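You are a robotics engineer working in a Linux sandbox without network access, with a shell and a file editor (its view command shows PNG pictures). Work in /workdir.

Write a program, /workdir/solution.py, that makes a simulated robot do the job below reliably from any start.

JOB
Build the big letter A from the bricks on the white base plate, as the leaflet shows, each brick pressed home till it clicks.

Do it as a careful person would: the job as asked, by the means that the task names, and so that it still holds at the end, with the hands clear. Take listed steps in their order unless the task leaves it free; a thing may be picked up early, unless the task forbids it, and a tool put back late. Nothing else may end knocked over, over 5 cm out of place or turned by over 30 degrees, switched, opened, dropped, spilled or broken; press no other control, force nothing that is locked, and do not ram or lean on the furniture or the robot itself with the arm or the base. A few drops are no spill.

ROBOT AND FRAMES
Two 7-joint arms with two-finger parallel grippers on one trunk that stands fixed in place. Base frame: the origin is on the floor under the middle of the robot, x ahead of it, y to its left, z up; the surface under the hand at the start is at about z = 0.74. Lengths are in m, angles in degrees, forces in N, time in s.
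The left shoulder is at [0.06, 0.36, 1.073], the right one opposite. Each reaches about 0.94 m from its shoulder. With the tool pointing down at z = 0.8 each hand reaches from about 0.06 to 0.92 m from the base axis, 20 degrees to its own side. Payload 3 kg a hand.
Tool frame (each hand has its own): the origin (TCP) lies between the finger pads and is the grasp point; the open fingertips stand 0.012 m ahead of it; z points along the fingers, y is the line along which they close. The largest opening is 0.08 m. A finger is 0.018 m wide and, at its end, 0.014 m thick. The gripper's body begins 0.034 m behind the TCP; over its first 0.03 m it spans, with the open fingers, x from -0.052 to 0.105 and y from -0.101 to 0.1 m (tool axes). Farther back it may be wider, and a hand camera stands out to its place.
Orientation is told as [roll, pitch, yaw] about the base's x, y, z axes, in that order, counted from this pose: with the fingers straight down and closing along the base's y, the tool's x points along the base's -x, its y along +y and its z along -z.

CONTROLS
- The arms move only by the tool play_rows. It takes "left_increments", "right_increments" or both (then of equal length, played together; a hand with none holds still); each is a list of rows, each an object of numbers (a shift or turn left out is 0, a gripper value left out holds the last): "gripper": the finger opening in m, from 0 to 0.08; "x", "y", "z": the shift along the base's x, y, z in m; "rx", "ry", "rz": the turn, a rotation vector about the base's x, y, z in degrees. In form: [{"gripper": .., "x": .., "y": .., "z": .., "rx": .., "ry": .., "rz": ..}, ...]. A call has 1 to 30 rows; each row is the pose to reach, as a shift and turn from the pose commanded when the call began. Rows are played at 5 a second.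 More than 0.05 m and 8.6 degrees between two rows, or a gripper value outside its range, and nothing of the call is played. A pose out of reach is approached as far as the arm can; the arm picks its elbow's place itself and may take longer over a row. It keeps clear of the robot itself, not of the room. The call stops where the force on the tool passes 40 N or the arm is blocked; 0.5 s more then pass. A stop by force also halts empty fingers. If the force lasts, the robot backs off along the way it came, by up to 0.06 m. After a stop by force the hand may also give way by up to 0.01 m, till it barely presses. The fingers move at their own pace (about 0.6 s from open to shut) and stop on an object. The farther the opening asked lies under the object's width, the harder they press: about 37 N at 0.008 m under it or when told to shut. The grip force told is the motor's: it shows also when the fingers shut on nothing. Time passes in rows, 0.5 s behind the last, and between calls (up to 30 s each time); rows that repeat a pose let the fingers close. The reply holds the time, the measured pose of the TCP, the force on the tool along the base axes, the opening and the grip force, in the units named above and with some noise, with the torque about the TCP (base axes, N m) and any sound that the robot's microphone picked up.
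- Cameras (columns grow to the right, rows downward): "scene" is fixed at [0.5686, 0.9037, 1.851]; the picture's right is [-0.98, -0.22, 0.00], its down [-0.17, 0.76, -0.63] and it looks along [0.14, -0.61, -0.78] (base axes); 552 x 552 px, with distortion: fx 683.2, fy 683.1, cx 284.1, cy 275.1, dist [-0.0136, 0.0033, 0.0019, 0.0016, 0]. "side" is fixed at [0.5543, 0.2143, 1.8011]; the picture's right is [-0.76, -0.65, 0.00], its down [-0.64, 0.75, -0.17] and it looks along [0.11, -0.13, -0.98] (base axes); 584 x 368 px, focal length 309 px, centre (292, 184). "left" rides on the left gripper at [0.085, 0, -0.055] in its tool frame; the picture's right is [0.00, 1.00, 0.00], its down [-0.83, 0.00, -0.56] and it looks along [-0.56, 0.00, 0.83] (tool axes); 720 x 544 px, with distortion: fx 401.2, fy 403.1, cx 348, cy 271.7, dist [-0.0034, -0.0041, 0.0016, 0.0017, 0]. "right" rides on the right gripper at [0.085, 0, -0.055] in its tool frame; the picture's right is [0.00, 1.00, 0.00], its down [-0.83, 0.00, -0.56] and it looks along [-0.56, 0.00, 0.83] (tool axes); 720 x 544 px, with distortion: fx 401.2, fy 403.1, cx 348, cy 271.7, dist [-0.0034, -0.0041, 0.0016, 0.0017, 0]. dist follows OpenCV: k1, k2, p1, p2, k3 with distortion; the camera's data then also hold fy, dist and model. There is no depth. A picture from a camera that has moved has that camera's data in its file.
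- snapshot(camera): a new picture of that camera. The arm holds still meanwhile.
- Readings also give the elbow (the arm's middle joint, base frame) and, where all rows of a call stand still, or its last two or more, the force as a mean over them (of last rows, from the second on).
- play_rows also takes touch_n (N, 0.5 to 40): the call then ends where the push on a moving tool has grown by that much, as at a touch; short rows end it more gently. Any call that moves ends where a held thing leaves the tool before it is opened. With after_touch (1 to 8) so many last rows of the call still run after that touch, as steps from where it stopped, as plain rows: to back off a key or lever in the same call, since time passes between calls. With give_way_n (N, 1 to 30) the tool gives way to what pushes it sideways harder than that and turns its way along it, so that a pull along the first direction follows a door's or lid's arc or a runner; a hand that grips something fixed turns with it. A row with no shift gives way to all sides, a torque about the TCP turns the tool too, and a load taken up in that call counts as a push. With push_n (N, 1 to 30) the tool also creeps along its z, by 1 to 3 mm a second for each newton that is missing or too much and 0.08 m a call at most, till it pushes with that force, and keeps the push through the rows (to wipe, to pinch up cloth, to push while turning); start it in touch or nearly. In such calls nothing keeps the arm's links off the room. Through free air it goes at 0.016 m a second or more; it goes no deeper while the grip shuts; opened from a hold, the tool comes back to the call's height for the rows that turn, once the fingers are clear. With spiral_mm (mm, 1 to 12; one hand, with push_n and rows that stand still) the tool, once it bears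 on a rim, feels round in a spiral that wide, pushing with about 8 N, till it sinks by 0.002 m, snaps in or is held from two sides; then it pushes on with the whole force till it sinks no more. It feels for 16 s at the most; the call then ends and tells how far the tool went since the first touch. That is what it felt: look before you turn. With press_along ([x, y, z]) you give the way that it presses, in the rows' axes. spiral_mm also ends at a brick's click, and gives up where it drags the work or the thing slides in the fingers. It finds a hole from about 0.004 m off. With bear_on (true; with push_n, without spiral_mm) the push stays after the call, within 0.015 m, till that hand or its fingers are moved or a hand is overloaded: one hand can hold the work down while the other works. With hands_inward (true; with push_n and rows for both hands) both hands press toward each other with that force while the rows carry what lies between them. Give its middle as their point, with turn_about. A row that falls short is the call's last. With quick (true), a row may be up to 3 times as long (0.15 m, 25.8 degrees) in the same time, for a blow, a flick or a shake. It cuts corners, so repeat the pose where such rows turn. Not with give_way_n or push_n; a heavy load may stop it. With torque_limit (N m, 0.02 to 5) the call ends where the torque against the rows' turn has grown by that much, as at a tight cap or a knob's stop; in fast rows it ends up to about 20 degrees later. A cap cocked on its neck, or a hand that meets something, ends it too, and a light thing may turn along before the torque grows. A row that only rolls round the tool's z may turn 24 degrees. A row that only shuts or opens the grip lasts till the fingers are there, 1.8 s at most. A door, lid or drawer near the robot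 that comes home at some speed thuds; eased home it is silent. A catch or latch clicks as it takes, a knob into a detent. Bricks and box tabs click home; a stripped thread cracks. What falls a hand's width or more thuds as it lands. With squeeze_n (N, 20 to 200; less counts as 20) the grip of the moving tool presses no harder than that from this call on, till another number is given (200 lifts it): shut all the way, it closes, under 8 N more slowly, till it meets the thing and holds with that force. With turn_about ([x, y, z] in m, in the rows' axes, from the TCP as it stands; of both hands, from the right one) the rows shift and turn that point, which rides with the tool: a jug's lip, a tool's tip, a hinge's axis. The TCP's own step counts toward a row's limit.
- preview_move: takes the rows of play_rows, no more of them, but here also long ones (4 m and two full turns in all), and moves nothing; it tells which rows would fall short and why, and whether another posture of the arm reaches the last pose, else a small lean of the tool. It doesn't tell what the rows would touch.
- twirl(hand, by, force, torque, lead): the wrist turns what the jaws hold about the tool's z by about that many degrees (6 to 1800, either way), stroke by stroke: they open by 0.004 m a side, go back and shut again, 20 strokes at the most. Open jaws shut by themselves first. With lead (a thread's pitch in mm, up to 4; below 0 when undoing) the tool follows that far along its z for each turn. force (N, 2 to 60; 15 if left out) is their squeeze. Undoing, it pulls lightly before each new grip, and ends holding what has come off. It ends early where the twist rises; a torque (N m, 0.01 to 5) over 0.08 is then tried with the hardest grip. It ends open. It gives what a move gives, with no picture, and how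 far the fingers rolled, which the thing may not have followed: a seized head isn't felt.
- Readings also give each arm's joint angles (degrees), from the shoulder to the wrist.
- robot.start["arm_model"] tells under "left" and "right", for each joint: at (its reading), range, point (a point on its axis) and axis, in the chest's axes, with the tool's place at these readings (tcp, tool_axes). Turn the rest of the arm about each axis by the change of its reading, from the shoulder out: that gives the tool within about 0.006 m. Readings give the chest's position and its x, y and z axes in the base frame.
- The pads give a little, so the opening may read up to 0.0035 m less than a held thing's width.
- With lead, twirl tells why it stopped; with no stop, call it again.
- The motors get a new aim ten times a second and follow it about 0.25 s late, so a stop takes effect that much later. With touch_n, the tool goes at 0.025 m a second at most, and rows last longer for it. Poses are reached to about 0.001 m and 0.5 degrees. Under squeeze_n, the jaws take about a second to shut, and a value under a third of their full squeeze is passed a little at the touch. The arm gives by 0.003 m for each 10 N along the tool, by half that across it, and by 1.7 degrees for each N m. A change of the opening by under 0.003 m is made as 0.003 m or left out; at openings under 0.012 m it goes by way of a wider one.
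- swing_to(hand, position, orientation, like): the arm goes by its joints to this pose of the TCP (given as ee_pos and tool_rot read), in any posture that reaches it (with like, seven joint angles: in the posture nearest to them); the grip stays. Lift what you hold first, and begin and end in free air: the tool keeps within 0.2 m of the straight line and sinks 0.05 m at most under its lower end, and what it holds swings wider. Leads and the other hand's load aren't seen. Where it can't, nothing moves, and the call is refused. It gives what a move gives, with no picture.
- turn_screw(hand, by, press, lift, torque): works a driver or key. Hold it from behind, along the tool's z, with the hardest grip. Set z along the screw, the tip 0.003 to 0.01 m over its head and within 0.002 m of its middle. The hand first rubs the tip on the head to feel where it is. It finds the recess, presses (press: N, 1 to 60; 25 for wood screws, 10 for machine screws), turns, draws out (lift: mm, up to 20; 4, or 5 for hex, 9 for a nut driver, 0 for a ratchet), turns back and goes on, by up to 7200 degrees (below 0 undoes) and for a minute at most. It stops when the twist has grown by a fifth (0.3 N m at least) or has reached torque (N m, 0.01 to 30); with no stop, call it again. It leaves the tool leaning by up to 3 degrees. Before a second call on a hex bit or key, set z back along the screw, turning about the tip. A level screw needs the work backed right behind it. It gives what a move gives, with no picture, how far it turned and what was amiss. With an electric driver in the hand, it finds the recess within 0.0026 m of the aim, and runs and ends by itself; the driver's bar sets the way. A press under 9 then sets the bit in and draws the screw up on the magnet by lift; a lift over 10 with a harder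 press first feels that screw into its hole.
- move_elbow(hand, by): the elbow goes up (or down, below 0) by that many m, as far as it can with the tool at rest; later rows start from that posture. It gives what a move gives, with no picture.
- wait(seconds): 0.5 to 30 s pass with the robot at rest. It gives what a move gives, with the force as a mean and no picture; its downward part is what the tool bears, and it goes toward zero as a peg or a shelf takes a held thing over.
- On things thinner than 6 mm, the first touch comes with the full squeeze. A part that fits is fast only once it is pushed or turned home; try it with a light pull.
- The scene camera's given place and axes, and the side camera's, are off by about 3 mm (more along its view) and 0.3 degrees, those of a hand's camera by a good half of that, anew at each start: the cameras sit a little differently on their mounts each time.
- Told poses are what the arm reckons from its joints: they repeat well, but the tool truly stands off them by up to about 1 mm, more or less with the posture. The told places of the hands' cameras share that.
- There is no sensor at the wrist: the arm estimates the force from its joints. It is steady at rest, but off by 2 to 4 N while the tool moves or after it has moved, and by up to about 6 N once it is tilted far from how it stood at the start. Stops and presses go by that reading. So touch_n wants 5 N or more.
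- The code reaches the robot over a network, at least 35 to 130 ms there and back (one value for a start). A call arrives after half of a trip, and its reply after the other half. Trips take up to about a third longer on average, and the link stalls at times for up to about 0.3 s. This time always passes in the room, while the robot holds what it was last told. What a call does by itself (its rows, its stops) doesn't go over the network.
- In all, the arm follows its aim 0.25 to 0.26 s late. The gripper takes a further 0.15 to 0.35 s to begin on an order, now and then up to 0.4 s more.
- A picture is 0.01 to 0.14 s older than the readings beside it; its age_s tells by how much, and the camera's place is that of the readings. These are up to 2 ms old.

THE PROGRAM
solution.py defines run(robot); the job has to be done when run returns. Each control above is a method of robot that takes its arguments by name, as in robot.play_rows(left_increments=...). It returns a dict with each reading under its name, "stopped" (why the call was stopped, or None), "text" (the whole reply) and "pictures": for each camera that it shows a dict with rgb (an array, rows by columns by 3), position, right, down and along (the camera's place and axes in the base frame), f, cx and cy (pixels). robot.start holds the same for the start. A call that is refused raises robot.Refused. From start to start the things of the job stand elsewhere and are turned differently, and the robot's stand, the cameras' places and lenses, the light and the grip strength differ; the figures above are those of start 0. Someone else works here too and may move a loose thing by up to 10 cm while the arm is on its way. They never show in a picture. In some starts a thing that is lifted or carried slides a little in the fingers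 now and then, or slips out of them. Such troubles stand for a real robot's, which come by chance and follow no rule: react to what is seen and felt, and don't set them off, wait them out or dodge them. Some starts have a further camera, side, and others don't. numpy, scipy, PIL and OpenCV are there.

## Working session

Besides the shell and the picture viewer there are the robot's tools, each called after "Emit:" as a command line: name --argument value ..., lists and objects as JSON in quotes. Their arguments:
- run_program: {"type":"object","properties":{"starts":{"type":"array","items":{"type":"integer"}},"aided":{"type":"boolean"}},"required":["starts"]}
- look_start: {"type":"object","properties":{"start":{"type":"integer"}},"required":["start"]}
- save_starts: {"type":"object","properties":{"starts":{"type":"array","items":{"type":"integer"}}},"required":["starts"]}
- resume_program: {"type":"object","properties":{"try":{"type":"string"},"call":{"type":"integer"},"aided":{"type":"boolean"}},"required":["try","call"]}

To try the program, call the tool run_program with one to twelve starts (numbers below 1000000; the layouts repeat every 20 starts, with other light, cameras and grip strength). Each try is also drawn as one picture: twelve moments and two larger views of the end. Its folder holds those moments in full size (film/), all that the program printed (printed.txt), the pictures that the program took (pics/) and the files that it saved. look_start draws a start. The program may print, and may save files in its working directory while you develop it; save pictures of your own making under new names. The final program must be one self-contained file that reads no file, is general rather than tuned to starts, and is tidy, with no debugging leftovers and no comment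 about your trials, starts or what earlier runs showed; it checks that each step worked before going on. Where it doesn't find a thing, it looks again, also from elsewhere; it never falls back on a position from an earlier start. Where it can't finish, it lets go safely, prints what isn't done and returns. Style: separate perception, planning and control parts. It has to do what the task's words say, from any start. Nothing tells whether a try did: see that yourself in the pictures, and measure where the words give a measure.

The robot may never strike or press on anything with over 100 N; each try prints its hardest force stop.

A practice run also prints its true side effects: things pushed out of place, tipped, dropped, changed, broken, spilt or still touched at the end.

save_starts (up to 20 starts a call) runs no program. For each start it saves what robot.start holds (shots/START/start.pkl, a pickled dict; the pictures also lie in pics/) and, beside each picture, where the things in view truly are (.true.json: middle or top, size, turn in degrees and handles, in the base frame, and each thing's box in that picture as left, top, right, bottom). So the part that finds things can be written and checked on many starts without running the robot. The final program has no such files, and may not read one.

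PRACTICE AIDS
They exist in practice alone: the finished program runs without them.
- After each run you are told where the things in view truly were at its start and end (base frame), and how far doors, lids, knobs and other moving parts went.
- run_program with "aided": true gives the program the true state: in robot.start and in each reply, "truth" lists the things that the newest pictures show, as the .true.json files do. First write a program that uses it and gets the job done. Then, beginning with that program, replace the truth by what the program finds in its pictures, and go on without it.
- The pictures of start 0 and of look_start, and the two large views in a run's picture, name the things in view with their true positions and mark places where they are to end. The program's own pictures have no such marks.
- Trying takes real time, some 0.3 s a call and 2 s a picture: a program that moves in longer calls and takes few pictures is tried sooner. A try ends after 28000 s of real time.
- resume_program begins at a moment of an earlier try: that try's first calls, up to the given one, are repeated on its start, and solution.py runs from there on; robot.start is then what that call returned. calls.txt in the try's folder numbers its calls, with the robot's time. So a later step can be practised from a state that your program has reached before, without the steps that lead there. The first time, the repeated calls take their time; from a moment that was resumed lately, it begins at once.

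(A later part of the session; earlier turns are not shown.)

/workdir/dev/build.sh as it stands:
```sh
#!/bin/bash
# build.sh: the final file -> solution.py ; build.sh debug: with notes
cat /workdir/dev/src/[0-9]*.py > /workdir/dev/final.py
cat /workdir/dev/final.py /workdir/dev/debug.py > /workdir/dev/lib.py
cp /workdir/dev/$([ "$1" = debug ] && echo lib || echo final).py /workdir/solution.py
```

Emit:
resume_program --try "028_start69" --call 617

```text
start 69: the program ran to its end; ended at 813 s after 4 calls; force stops 0; side effects: big a is still touched; picture: runs/029_start69/film.png
truly, at the start (base frame, m): white base plate middle [0.67, 0.035, 0.745], turned -145.0 degrees; blue two-by-three brick middle [0.566, -0.274, 0.757], turned 84.0 degrees; blue two-by-three brick middle [0.488, -0.201, 0.757], turned -81.0 degrees; orange two-by-three brick middle [0.577, -0.363, 0.757], turned -86.0 degrees; orange two-by-three brick middle [0.531, 0.436, 0.757], turned -104.0 degrees; red two-by-three brick middle [0.49, -0.283, 0.757], turned -89.0 degrees; red two-by-three brick middle [0.572, -0.199, 0.757], turned -82.0 degrees; green two-by-three brick middle [0.586, 0.26, 0.757], turned -94.0 degrees; green two-by-three brick middle [0.517, 0.355, 0.757], turned -95.0 degrees; yellow two-by-ten brick middle [0.688, 0.358, 0.757], turned -100.0 degrees; blue two-by-three brick middle [0.6, 0.341, 0.757], turned -100.0 degrees; blue two-by-three brick middle [0.614, 0.421, 0.757], turned -97.0 degrees; orange two-by-three brick middle [0.661, -0.36, 0.757], turned -94.0 degrees; orange two-by-three brick middle [0.493, -0.365, 0.757], turned -87.0 degrees; pink two-by-six brick middle [0.657, -0.23, 0.757], turned -91.0 degrees; pink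 two-by-two sloped brick middle [0.503, 0.274, 0.757], turned -95.0 degrees
truly, at the end (base frame, m): white base plate middle [0.668, 0.03, 0.745], turned -146.0 degrees; blue two-by-three brick middle [0.702, 0.051, 0.854], turned 34.0 degrees; blue two-by-three brick middle [0.635, 0.006, 0.854], turned -146.0 degrees; orange two-by-three brick middle [0.636, 0.006, 0.873], turned -146.0 degrees; orange two-by-three brick middle [0.728, 0.07, 0.777], turned -146.0 degrees; red two-by-three brick middle [0.622, -0.002, 0.797], turned -146.0 degrees; red two-by-three brick middle [0.715, 0.06, 0.797], turned -146.0 degrees; green two-by-three brick middle [0.715, 0.06, 0.816], turned -146.0 degrees; green two-by-three brick middle [0.622, -0.002, 0.816], turned -146.0 degrees; yellow two-by-ten brick middle [0.668, 0.029, 0.835], turned -146.0 degrees; blue two-by-three brick middle [0.728, 0.07, 0.758], turned -146.0 degrees; blue two-by-three brick middle [0.608, -0.011, 0.758], turned -146.0 degrees; orange two-by-three brick middle [0.702, 0.051, 0.873], turned -146.0 degrees; orange two-by-three brick middle [0.608, -0.011, 0.777], turned -146.0 degrees; pink two-by-six brick middle [0.669, 0.028, 0.893], turned -146.0 degrees; pink two-by-two sloped brick middle [0.657, 0.02, 0.914], turned -146.0 degrees
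left [0.6552 0.0201 0.9572] [23.6, 30.4, 7.2, 93.0, -4.0, 56.8, -113.7] [0.2669, 0.2581, 1.3041] 0.0311
right [ 0.4594 -0.6408  1.0495] [-28.8, -8.8, -6.1, 132.0, -1.1, 56.7, 0.7] [0.0848, -0.3839, 1.3981] 0.0799
seat [0.6555 0.0204 0.9167]
every row is in reach
t: 812.0
left_ee_pos: [0.6569, 0.0196, 0.9404]
left_tool_rot: [-0.1, 0.5, -146.0]
left_wrist_force: [-6.4, 4.1, 27.7]
left_torque: [0.27, 0.01, 0.29]
left_grip_width: 0.0311
left_grasp_force: 24.9
left_joint angles: [23.9, 32.1, 7.0, 92.8, -5.1, 55.3, -113.3]
left_elbow: [0.2728, 0.2551, 1.2971]
right_ee_pos: [0.4588, -0.6407, 1.0499]
right_tool_rot: [0.1, -0.1, -35.0]
right_wrist_force: [1.3, -0.4, -0.2]
right_torque: [0.15, 0.15, 0.05]
right_grip_width: 0.0799
right_grasp_force: 0.1
right_joint angles: [-28.8, -8.8, -6.1, 132.0, -1.1, 56.7, 0.7]
right_elbow: [0.0848, -0.3839, 1.3981]
left joints allow a turn about the tool's z of: [120.0, -260.0]
chest position: [-0.0008, 0.0, 1.0728]
chest axes: [[1.0, 0.0, 0.0008], [0.0, 1.0, -0.0001], [-0.0008, 0.0001, 1.0]]
[0.6555 0.0204 0.9247]
t: 812.8
left_ee_pos: [0.6566, 0.0188, 0.9388]
left_tool_rot: [0.0, 0.5, -146.1]
left_wrist_force: [-5.9, 3.5, 24.8]
left_mean force: [-6.19, 4.0, 26.13]
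left_torque: [0.11, -0.12, 0.28]
left_grip_width: 0.0314
left_grasp_force: 25.5
left_joint angles: [23.9, 32.1, 7.0, 93.1, -5.0, 54.9, -113.3]
left_elbow: [0.2728, 0.2551, 1.2971]
right_ee_pos: [0.4589, -0.6408, 1.0498]
right_tool_rot: [0.0, -0.1, -35.0]
right_wrist_force: [1.3, -0.5, -0.4]
right_mean force: [1.31, -0.39, -0.34]
right_torque: [0.16, 0.14, 0.03]
right_grip_width: 0.0799
right_grasp_force: 0.1
right_joint angles: [-28.8, -8.8, -6.1, 132.0, -1.1, 56.7, 0.7]
right_elbow: [0.0848, -0.3839, 1.3981]
left joints allow a turn about the tool's z of: [120.0, -260.0]
chest position: [-0.0007, -0.0001, 1.0728]
chest axes: [[1.0, 0.0, 0.0007], [0.0, 1.0, 0.0], [-0.0007, 0.0, 1.0]]
```

```bash
cd /workdir && bash dev/build.sh && sed -n 222,247p runs/028_start69/notes.txt | cut -c1-240; ls runs/028_start69/pics | grep png | tr '\n' ' ' | tail -c 900
```

```text
    press_on [-0.2 -0.1 -0.5] [-0.4 -0.3  2. ] 
[548]     top height 0.5
[549]     follow 0.97 1069 [ 0.1 -0.7 -0.1]
[558] pink sloped 2x2 brick: left BUILD cost 0.6 open 0.056 hold [-2.  0. 18.] from [0.503 0.276 0.762] tilt 1 to [0.657 0.021 0.917] tilt 0
[564]     follow 0.95 665 [-0.7  0.7 -0.3]
[565] DROPPED pink sloped 2x2 brick in ['move', 'outer', 'play'] row 4/4 at [0.6541, 0.0214, 0.9244]
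[568]     STOP ['play', 'move', 'set_on'] the held thing left the tool
[568] SETBACK the pink sloped 2x2 brick slipped out of the fingers
[568]     search pink sloped 2x2 ['recover', 'persist']
[571]     view left [0.59 0.02 1.04] for ['survey', 'search', 'recover'] missing ['pinksloped 2x2']
[571]     find_build 0.88 1417 [ 1.7 -0.3 -0.2]
[571]     found [(array([0.667, 0.229, 0.753]), array([0.01, 0.02, 1.  ])), (array([0.882, 0.097, 0.763]), array([-0.44,  0.55,  0.71]))]
[579] pink sloped 2x2 brick: left BUILD cost 0.5 open 0.056 hold [-2.  0. 18.] from [0.666 0.231 0.762] tilt 1 to [0.657 0.022 0.917] tilt 0
[585]     follow 0.8 556 [-1.8  0.6  0.2]
[586]     short 15.1 0.9 left [24.9, 31.7, 5.9, 93.6, -4.5, 54.7, -114.0] ['set_on', 'build_in', 'work_on']
[586] SETBACK the left arm was held up: it fell short
[589]     short 14.9 0.9 left [24.1, 28.5, 6.8, 91.5, -3.8, 60.7, -114.5] ['rise', 'withdraw', 'back_off']
[589] SETBACK the left arm was held up: it fell short
[592]     view left [0.5  0.27 1.08] for ['survey', 'back_off', 'persist'] missing ['pinksloped 2x2']
[592]     find_build 0.92 948 [ 0.3 -0.5  0.8]
[595]     view right [ 0.5  -0.27  1.08] for ['survey', 'back_off', 'persist'] missing ['pinksloped 2x2']
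[595]     find_build 0.92 708 [-0.7 -1.1 -0.7]
[611] pink sloped 2x2 brick: left BUILD cost 0.5 open 0.056 hold [-2.  0. 18.] from [0.549 0.315 0.762] tilt 0 to [0.656 0.02  0.917] tilt 0
[617]     follow 0.79 567 [ 0.   1.3 -0.1]
[618]     short 15.8 0.7 left [23.9, 31.7, 7.1, 93.5, -5.0, 54.8, -113.2] ['set_on', 'build_in', 'work_on']
[618] SETBACK the left arm was held up: it fell short
56_right.png 463_right.png 465_right.png 473_right.png 477_right.png 480_right.png 492_right.png 495_right.png 500_right.png 504_right.png 507_right.png 513_right.png 522_right.png 525_right.png 532_right.png 534_right.png 541_right.png 545_right.png 548_right.png 556_right.png 561_left.png 565_right.png 567_right.png 572_right.png 574_right.png 599_right.png 605_left.png 608_left.png 615_left.png 622_left.png 627_left.png 630_left.png 637_left.png 644_left.png 647_right.png 650_left.png 660_left.png 663_left.png 670_left.png 677_left.png 680_right.png 684_left.png 693_left.png 696_left.png 703_left.png 706_left.png 714_left.png 717_left.png 725_left.png 732_left.png 735_right.png 738_left.png 747_left.png 750_left.png 758_left.png 765_left.png 768_right.png 771_left.png 780_left.png 783_left.png 791_left.png 798_left.png 801_right.png 804_left.png 813_left.png 816_left.png 823_left.png 
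```

```bash
cd /workdir && cat dev/src/30_find.py
```

```text
# ============================================================ perception: finding things

TUMBLED_GRADE = 0.22    # the least grade of fit for a brick that may have fallen over


def mount_of(view):
    """A hand camera's true pose in the tool's frame, from the look of the open pads; None if that is unclear."""
    shifts = grid(np.arange(-7, 7.1), np.arange(-6, 6.1), np.arange(-6, 6.1, 1.5)) / 1000
    guess = best_guess(view, Pads(), view.tool, [shifted(view.tool, view.pose[:3, :3] @ s) for s in shifts], 3)
    fit = refine(view, Pads(), guess, [0.005] * 3 + [0.1] * 3, (4, 3, 3, 2, 2))
    return inverse(fit.pose) @ view.pose if fit.share() > 0.7 else None


def white_of(view):
    """The colour that the bright, nearly grey things (trays, plate, leaflet) have in a picture."""
    rgb = view.rgb[::3, ::3].reshape(-1, 3)
    rgb = rgb[(rgb.max(1) < 250) & (rgb.min(1) > 0.75 * np.median(rgb))]
    red, blue = np.log(rgb[:, 0] / rgb[:, 1]), np.log(rgb[:, 2] / rgb[:, 1])
    grey = rgb[(np.abs(red - 0.025) < 0.11) & (np.abs(blue + 0.05) < 0.11)]
    return np.median(grey / grey[:, 1:2], 0) if len(grey) > 300 else np.ones(3)


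def upright(shape):
    return headings(shape, [-Z])


def fallen(shape):
    return headings(shape, shape.bases[1:])


def leaning(shape):
    """Rotations of a brick that lies partly on something."""
    near = [swing(Z, base) @ turn(Z, way) @ turn(X, angle) @ Z
            for base in shape.bases for angle, step in ((14, 90), (30, 45)) for way in range(0, 360, step)]
    return headings(shape, near, 1.5)


def headings(shape, bases, coarse=1.0):
    """Rotations that lay a shape on one of these faces, all round, in steps that move its end by 4 mm."""
    count = int(2 * np.pi * np.linalg.norm(shape.high[:2]) / 0.004 / coarse)
    yaws = Rotation.from_euler("z", np.arange(count) * 2 * np.pi / count).as_matrix()
    return [R for base in bases
            for R in yaws[:count // len(shape.turns) if abs(base[2]) == 1 else count] @ swing(base, -Z)]


def silhouette_guesses(view, votes, blob, floor, shape, rotations, count):
    """The poses on a floor at which a shape's outline covers the most votes about a blob, with their scores."""
    cell, level = 0.0016, floor + 0.012
    extent = view.on_level(np.argwhere(blob)[::7, ::-1], level)[:, :2]
    low, high = extent.min(0) - 0.035, extent.max(0) + 0.035
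    blurred = cv2.GaussianBlur(votes, (0, 0), 0.4 * cell / view.pixel_size(np.r_[extent[0], level]))
    patch = sample(blurred, view.project(raster(low, high, cell, level)))
    pixel, scored = np.argwhere(blob).mean(0)[::-1], []
    for R in rotations:
        height = apply(shape.resting(R, floor * Z), shape.centre)[2]
        T = shape.resting(R, np.r_[view.on_level(pixel, height)[:2], floor])
        outline = (view.through(apply(T, shape.hull), level)[:, :2] - low) / cell
        corner = outline.min(0)
        template = np.zeros(np.ceil(outline.max(0) - corner + 1).astype(int)[::-1], np.float32)
        if np.all(np.less(template.shape, patch.shape)):
            cv2.fillConvexPoly(template, cv2.convexHull(np.round(8 * (outline - corner)).astype(np.int32)), 1, shift=3)
            _, score, _, at = cv2.minMaxLoc(cv2.matchTemplate(patch, template, cv2.TM_CCORR))
            nearness = (view.eye[2] - height) / (view.eye[2] - level)
            scored.append((score, shifted(T, np.r_[at - corner, 0] * cell * nearness)))
    guesses = []
    for score, T in sorted(scored, key=lambda entry: -entry[0]):
        if len(guesses) < count and score > 0 and all(angle_between(T, other) > 14 for _, other in guesses):
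            guesses.append((score, T))
    return guesses


def colour_share(view, brick):
    """How much of what a picture shows at a brick's place has its colour."""
    points = apply(brick.pose, brick.shape.inside)
    columns, rows = np.round(view.project(points[view.shows(points)])).astype(int).T
    return view.masks[brick.kind.colour][rows, columns].mean() if len(rows) > 20 else 0.0


def fit_brick(view, kind, T, lean=3.0, least_in_view=0.4):
    """Fit a brick near the pose T. Returns it with a grade up to 0.75; above 0 the picture shows it there."""
    model, length = Assembly(kind.shape), kind.shape.high[0]
    shifts = grid(np.arange(-0.3, 0.301, 0.0015 / length) * length, (-0.0015, 0, 0.0015), [0])
    guesses = [shifted(T, shift) for shift in shifts @ T[:3, :3].T * (1, 1, 0)]
    T = best_guess(view, model, T, guesses, max(1.5, 0.001 / view.pixel_size(T[:3, 3])))
    reach = np.clip(0.003 / view.pixel_size(T[:3, 3]), 4, 9)
    fit = refine(view, model, T, (0.01, 0.01, 0.004, lean, lean, 10), (reach, reach, 0.7 * reach, 3, 2, 2))
    brick = Brick(kind, fit.pose)
    in_view = view.shows(brick.hull).mean()
    body, holes = fit.share(fit.edges.kinds != HOLE), fit.share(fit.edges.kinds == HOLE, unseen=0.6)
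    if in_view < least_in_view or holes < 0.3 or not TABLE_Z - 0.008 < brick.foot < Brick(kind, T).foot + 0.035:
        return brick, -1.0
    return brick, body + 0.5 * holes + colour_share(view, brick) - 1.75 - 0.3 * (1 - in_view)


def explain_blob(view, votes, blob, floors, kinds, tumbled):
    """The brick that fits a patch of colour best, or None. Only tumbled bricks may lie other than upright;
    as they have so many poses, they must fit better, cover the patch, and rest on a floor."""
    best, best_grade = None, TUMBLED_GRADE * tumbled
    for attitudes, count, lean in ((upright, 4, 3.0), (fallen, 30, 6.0), (leaning, 30, 12.0))[:3 if tumbled else 1]:
        for floor in floors:
            guesses = [(score, kind, T) for kind in kinds for score, T in
                       silhouette_guesses(view, votes, blob, floor, kind.shape, attitudes(kind.shape), count)]
            least = 0.6 * max([score for score, _, _ in guesses], default=0)
            for score, kind, T in guesses:
                brick, grade = fit_brick(view, kind, T, lean, 0.65) if score >= least else (None, 0)
                if tumbled and grade > best_grade:
                    grade -= 0.6 * np.mean(~view.silhouette([brick.hull], 3)[blob])
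                    grade -= max(abs(brick.foot - floor) - 0.008, 0) / 0.03
                if grade > best_grade:
                    best, best_grade = brick, grade
        if best_grade > (0.55 if attitudes is upright else 0.45):
            break
    return best


def floors_behind(view, blob, bricks):
    """The heights of what a blob's brick may lie on: the table, and the uppermost bricks right behind it."""
    pixels = np.argwhere(blob)[::23, ::-1]

    def behind(brick):
        points = apply(inverse(brick.pose), view.on_level(pixels, brick.top + 0.012))
        return np.any(np.all(np.abs(points[:, :2]) < brick.shape.high[:2] + 0.004, 1))

    tops = {round(brick.top, 2): brick.top for brick in bricks if brick.top < view.eye[2] - 0.05 and behind(brick)}
    return [TABLE_Z + 0.004] + sorted(tops.values())[-3:]


def find_bricks(view, known, kinds=KINDS, tumbled=False):
    """The loose bricks of these kinds that a picture shows whole, besides the known ones."""
    unclear = view.coloured | view.hidden()
    found = []
    for colour in dict.fromkeys(kind.colour for kind in kinds):
        untried = np.ones_like(unclear)
        while True:
            same = [brick.hull for brick in known + found if brick.kind.colour == colour]
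            mask = view.masks[colour] & ~view.silhouette(same, 3)
            blob = largest_blob(view, mask & untried)
            if blob is None:
                break
            votes = np.where(mask, 1.0, np.where(unclear, -0.2, -1.0)).astype(np.float32)
            floors = floors_behind(view, blob, known if tumbled else [])
            brick = explain_blob(view, votes, blob, floors, [kind for kind in kinds if kind.colour == colour], tumbled)
            if brick and all(np.linalg.norm(brick.middle - other.middle) > 0.015 for other in known + found):
                found.append(brick)
            else:
                untried &= ~blob
    return found


def largest_blob(view, mask):
    """The largest patch of a mask that is big and thick enough for a brick and not cut off, or None."""
    _, labels, stats, middles = cv2.connectedComponentsWithStats(
        cv2.morphologyEx(mask.astype(np.uint8), cv2.MORPH_OPEN, np.ones((5, 5), np.uint8)))
    for i in 1 + np.argsort(-stats[1:, cv2.CC_STAT_AREA]):
        spot = view.on_level(middles[i], TABLE_Z)
        area = stats[i, cv2.CC_STAT_AREA] * view.pixel_size(spot) ** 2
        whole = np.all(stats[i, :2] > 0) and np.all(stats[i, :2] + stats[i, 2:4] < view.size)
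        if whole and unit(spot - view.eye)[2] < -0.4 and 0.0003 < area < 0.03:
            return labels == i
    return None


def fit_build(view, built, T, span=0.006, climb=0):
    """Fit the plate and the bricks on it, from a pose that is off by `span` at most; None if they aren't there.
    The studs look alike, so it may climb so many studs farther, as long as fewer edges are amiss there."""
    model, slack = Assembly(PLATE, built), (0.01, 0.01, 0.003, 0.5, 0.5, 5)
    step = 3 * view.pixel_size(T[:3, 3])
    shifts = np.arange(-span, span + step / 2, step)
    nearest = apply(inverse(T), view.on_level(view.c, TABLE_Z)).clip(PLATE.low, PLATE.high)
    guesses = [nudged(T, change, nearest) for change in grid(shifts, shifts, [0], [0], [0], np.arange(-3, 3.1))]
    fit = refine(view, model, best_guess(view, model, T, guesses, 2), slack)
    for _ in range(climb if fit.share() > 0.4 else 0):
        rival = max((refine(view, model, fit.pose @ pose(PITCH * way), slack, (3, 2, 2)) for way in (X, -X, Y, -Y)),
                    key=Fit.share)
        if rival.share() < fit.share() + 0.02:
            break
        fit = rival
    plate, outline = fit.edges.parts == 0, fit.edges.kinds == OUTLINE
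    good = fit.share() > 0.55 and fit.share(~plate, 1.0) > 0.4 and fit.share(plate & outline, 1.0) > 0.3
    return fit if good and fit.hit.sum() > 120 else None


def stayed_behind(before, after, built, T):
    """Whether the plate and its bricks kept their place in the room while the camera moved between two
    pictures, rather than their place in the picture. False also if that is unclear."""
    edges = Assembly(PLATE, built).edges(before, T)
    pixels, _, normals = trace(before, T, edges)
    points = apply(T, edges.points)
    steps = np.arange(-4, 4.1)[:, None] * normals[:, None]
    if after.shows(points).sum() < 20:
        return False

    def across(view, at):
        profiles = sample(np.log(view.rgb + 15), at[:, None] + steps)
        return profiles - profiles.mean(1, keepdims=True)

    carried, stayed = (np.abs(across(before, pixels) - across(after, at)).mean((1, 2))[after.shows(points)]
                       for at in (pixels, after.project(points)))
    return stayed.mean() < carried.mean()


def paleness(view):
    """A picture of votes: 1 for white and grey, -1 for wood, 0 for what is coloured or hidden."""
    pale = np.clip((0.14 - view.saturation) / 0.05, -1, 1)
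    return cv2.blur(np.where(view.coloured | view.hidden(), 0, pale), (3, 3))


def pale_rectangles(view, size, yaws):
    """Poses on the table at which a pale rectangle (half its length and width, its height) stands out
    from the wood around it, the best first."""
    cell, ring_width = 0.003, 0.012
    points = raster((0.2, -0.65), (1.05, 0.65), cell, TABLE_Z + size[2])
    votes = sample(paleness(view), view.project(points))
    count = int((np.linalg.norm(size[:2]) + 2 * ring_width) / cell)
    offsets = np.stack(np.meshgrid(*[np.arange(-count, count + 1) * cell] * 2), -1)
    scores = []
    for yaw in yaws:
        outside = (np.abs(offsets @ turn(Z, yaw)[:2, :2]) - size[:2]).max(-1)
        inner, ring = (outside < 0) & (outside > -0.05), (outside >= 0) & (outside < ring_width)
        scores.append(cv2.filter2D(votes, -1, (inner / inner.sum() - ring / ring.sum()).astype(np.float32)))
    best, yaw_at = np.max(scores, 0), yaws[np.argmax(scores, 0)]
    while best.max() > 0:
        at = np.unravel_index(best.argmax(), best.shape)
        yield flat_pose(*points[at][:2], TABLE_Z, yaw_at[at])
        best[np.linalg.norm(points - points[at], axis=-1) < size[1]] = 0


def find_build(view, built, last=None):
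    """Look for the plate with the bricks on it where it last was, and all over a picture; None if it isn't there."""
    fits = [] if last is None else [fit_build(view, built, last, climb=6)]
    for guess in itertools.islice(pale_rectangles(view, PLATE.high, np.arange(0, 180, 3)), 5):
        if any(fit and fit.share() > 0.88 for fit in fits):
            break
        fits += [fit_build(view, built, guess @ half, 0.008, climb=6) for half in PLATE.turns]
    return max((fit for fit in fits if fit and fit.share() > 0.75), key=Fit.share, default=None)


def find_trays(view):
    """The poses of the trays whose rim a picture shows nearly all round."""
    guesses = itertools.islice(pale_rectangles(view, TRAY, np.arange(-44, 45, 2)), 2)
    fits = [refine(view, Border(TRAY), guess, (0.01, 0.01, 0.002, 0.2, 0.2, 3), (6, 5, 4, 3, 2, 2)) for guess in guesses]
    return [fit.pose for fit in fits if fit.share() > 0.85 and fit.hit.sum() > 90]


def find_leaflet(view, plate):
    """The pose of the leaflet behind the plate, if a picture shows its lower edge and one of its sides; else None."""
    model, votes = Border(LEAFLET), paleness(view)
    outwards = 0.01 * np.cross(model.tangents, Z)
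    feet = raster(plate[:2, 3] + (0.08, -0.2), plate[:2, 3] + (0.36, 0.2), 0.008, TABLE_Z).reshape(-1, 1, 3)
    stands = [flat_pose(0, 0, 0, yaw) @ LEAFLET_STAND for yaw in range(-36, 37, 2)]
    inside, outside = (np.array([sample(votes, view.project(feet + apply(stand, points[::2]))) for stand in stands])
                       for points in (model.points - outwards, model.points + outwards))
    scores = np.sum(np.minimum(inside, -outside) + 0.3 * (inside - outside), -1)
    stand, foot = np.unravel_index(scores.argmax(), scores.shape)
    guess = shifted(stands[stand], feet[foot, 0])
    fit = refine(view, model, guess, (0.01, 0.01, 0.001, 0.5, 0.5, 3), (12, 9, 6, 4, 3, 2))
    lower_edge = fit.edges.parts == 1
    sides = fit.hit[~lower_edge]
    return fit.pose if fit.share(lower_edge) > 0.8 and sides.sum() >= max(8, 0.6 * len(sides)) else None


def fit_held(view, held):
    """The held brick in the tool's frame as the picture shows it, from where it should be; None if unclear.
    Between the pads it can slide along them and swivel about the closing line; of the poses that fit
    about equally well, the one that has changed least is taken."""
    model, expected = Assembly(held.shape), view.tool @ held.pose
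    x, y, z = view.tool[:3, :3].T
    grip = apply(inverse(held.pose), np.zeros(3))

    def slid(span, step, swivel, give):
        T, shifts = nudged(expected, np.r_[0, 0, 0, swivel * y], grip), np.arange(-span, span + 1e-6, step)
        T = best_guess(view, model, T, [shifted(T, a * x + b * z) for a, b in grid(shifts, shifts)], 4)
        return refine(view, model, T, [0.003] * 3 + [give] * 3, (6, 4, 3, 2, 2, 2))

    def choice(fits):
        fit = next(fit for fit in fits if fit.share() >= max(map(Fit.share, fits)) - 0.06)
        good = fit.share() > 0.55 and fit.share(fit.edges.kinds == HOLE, 1.0) > 0.5
        return Brick(held.kind, inverse(view.tool) @ fit.pose) if good else None

    near = [slid(0.003, 0.001, 0, give) for give in (0.1, 2)]
    return choice(near) or choice([slid(0.014, 0.002, swivel, 2) for swivel in sorted(range(-45, 46, 3), key=abs)])


class Scene:
    """What is known of the table: the plate's pose, the bricks built on it (in its frame), the loose ones,
    the trays and the leaflet."""

    def __init__(self):
        self.plate, self.built, self.loose, self.trays, self.leaflet = None, [], [], [], None
        self.certain = False    # the plate was last seen as a whole
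        self.felt = []          # boxes where the fingers met something that no picture explains
        self.tumbled = set()    # the kinds of which a brick may lie other than upright

    def structure(self):
        return [brick.carried(self.plate) for brick in self.built]

    def obstacles(self, besides=None):
        boxes = [brick.box for brick in self.structure() + self.loose if brick is not besides] + self.felt
        boxes += [box for tray in self.trays for box in rim_boxes(tray)]
        boxes += [] if self.leaflet is None else [Box(self.leaflet, -LEAFLET - 0.005, LEAFLET + 0.005)]
        return boxes + ([] if self.plate is None else [PLATE.box(self.plate)])

    def on_model(self, brick):
        """Whether a loose brick lies on the plate or the bricks on it, or right beside them."""
        return gap(brick.box, [PLATE.box(self.plate)] + [other.box for other in self.structure()]) < 0.01

    def floor_at(self, point):
        inside = any(np.all(np.abs(apply(inverse(tray), point))[:2] < TRAY[:2]) for tray in self.trays)
        return TABLE_Z + TRAY_FLOOR * inside

    def surplus(self, kind):
        """How many more bricks of a kind are known than the letter has."""
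        known, needed = ([brick.kind for brick in bricks].count(kind) for bricks in (self.built + self.loose, LETTER))
        return known - needed

    def missing(self):
        return [kind for kind in KINDS if self.surplus(kind) < 0]

    def see_trays(self, view):
        for seen in find_trays(view):
            tray = flat_pose(seen[0, 3], seen[1, 3], TABLE_Z, heading(seen[:, 0]))
            self.trays = [other for other in self.trays if distance(tray, other) > TRAY[0]] + [tray]

    def see_leaflet(self, view):
        if self.leaflet is None and self.plate is not None:
            pale_things = [Box(tray, -TRAY, TRAY) for tray in self.trays] + [PLATE.box(self.plate)]
            self.leaflet = find_leaflet(view.without(pale_things), self.plate)

    def see_bricks(self, view):
        """Follow the known bricks in a picture, forget those that are gone, and look for the missing ones."""
        view = view.without(brick.box for brick in self.structure())
        fresh, unseen, doubtful = [], [], []
        for brick in self.loose:
            part = view.without(other.box for other in self.loose if other is not brick)
            sight = brick.middle - view.eye
            if part.shows(brick.hull).mean() < 0.5 or (unit(sight)[2] > -0.45 and np.linalg.norm(sight) > 0.2):
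                unseen.append(brick)
                continue
            fitted, grade = fit_brick(part, brick.kind, brick.pose)
            if grade > TUMBLED_GRADE * (brick.kind in self.tumbled):
                fresh.append(fitted)
            elif colour_share(part, brick) > 0.4:
                doubtful.append(brick)
        self.loose = fresh + unseen
        for kind in self.missing():
            if kind in self.tumbled:
                fresh += find_bricks(view, self.structure() + fresh + unseen, [kind], tumbled=True)
        fresh += find_bricks(view, self.structure() + fresh + unseen)
        doubtful = [brick for brick in doubtful
                    if all(np.linalg.norm(brick.middle - other.middle) > 0.025 for other in fresh)]
        self.loose = fresh + unseen + doubtful
        for brick in self.loose[::-1]:
            if self.surplus(brick.kind) > 0:
                self.loose.remove(brick)

    def find_build(self, view):
        """Look for the plate with its bricks in a picture from afar; says whether it was seen."""
        fit = find_build(view.without(brick.box for brick in self.loose), self.built, self.plate)
        if fit:
            self.plate, self.certain = fit.pose, True
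        return fit

    def follow_build(self, view):
        """Measure the plate's pose in a close picture. As that shows only a part of it, whose studs could be
        taken for others, the fit is None unless the plate lies much as it did."""
        view = view.without(brick.box for brick in self.loose)
        fit = fit_build(view, self.built, self.plate, climb=not self.certain)
        least_share, most_shift = (0.7, 0.006) if self.certain else (0.8, 0.003)
        if not fit or fit.share() < least_share:
            return None
        if np.any(np.abs(change_between(self.plate, fit.pose)) > [most_shift] * 3 + [2] * 3):
            return None
        self.plate, self.certain = fit.pose, False
        return fit

    def shows_newest(self, view, fit):
        """Whether a picture, with the plate's fit in it, shows the brick that was built in last at its place."""
        *others, newest = self.structure()
        view = view.without(brick.box for brick in others)
        return bool(fit) and fit.share(fit.edges.parts == len(self.built)) > 0.5 and colour_share(view, newest) > 0.4
```

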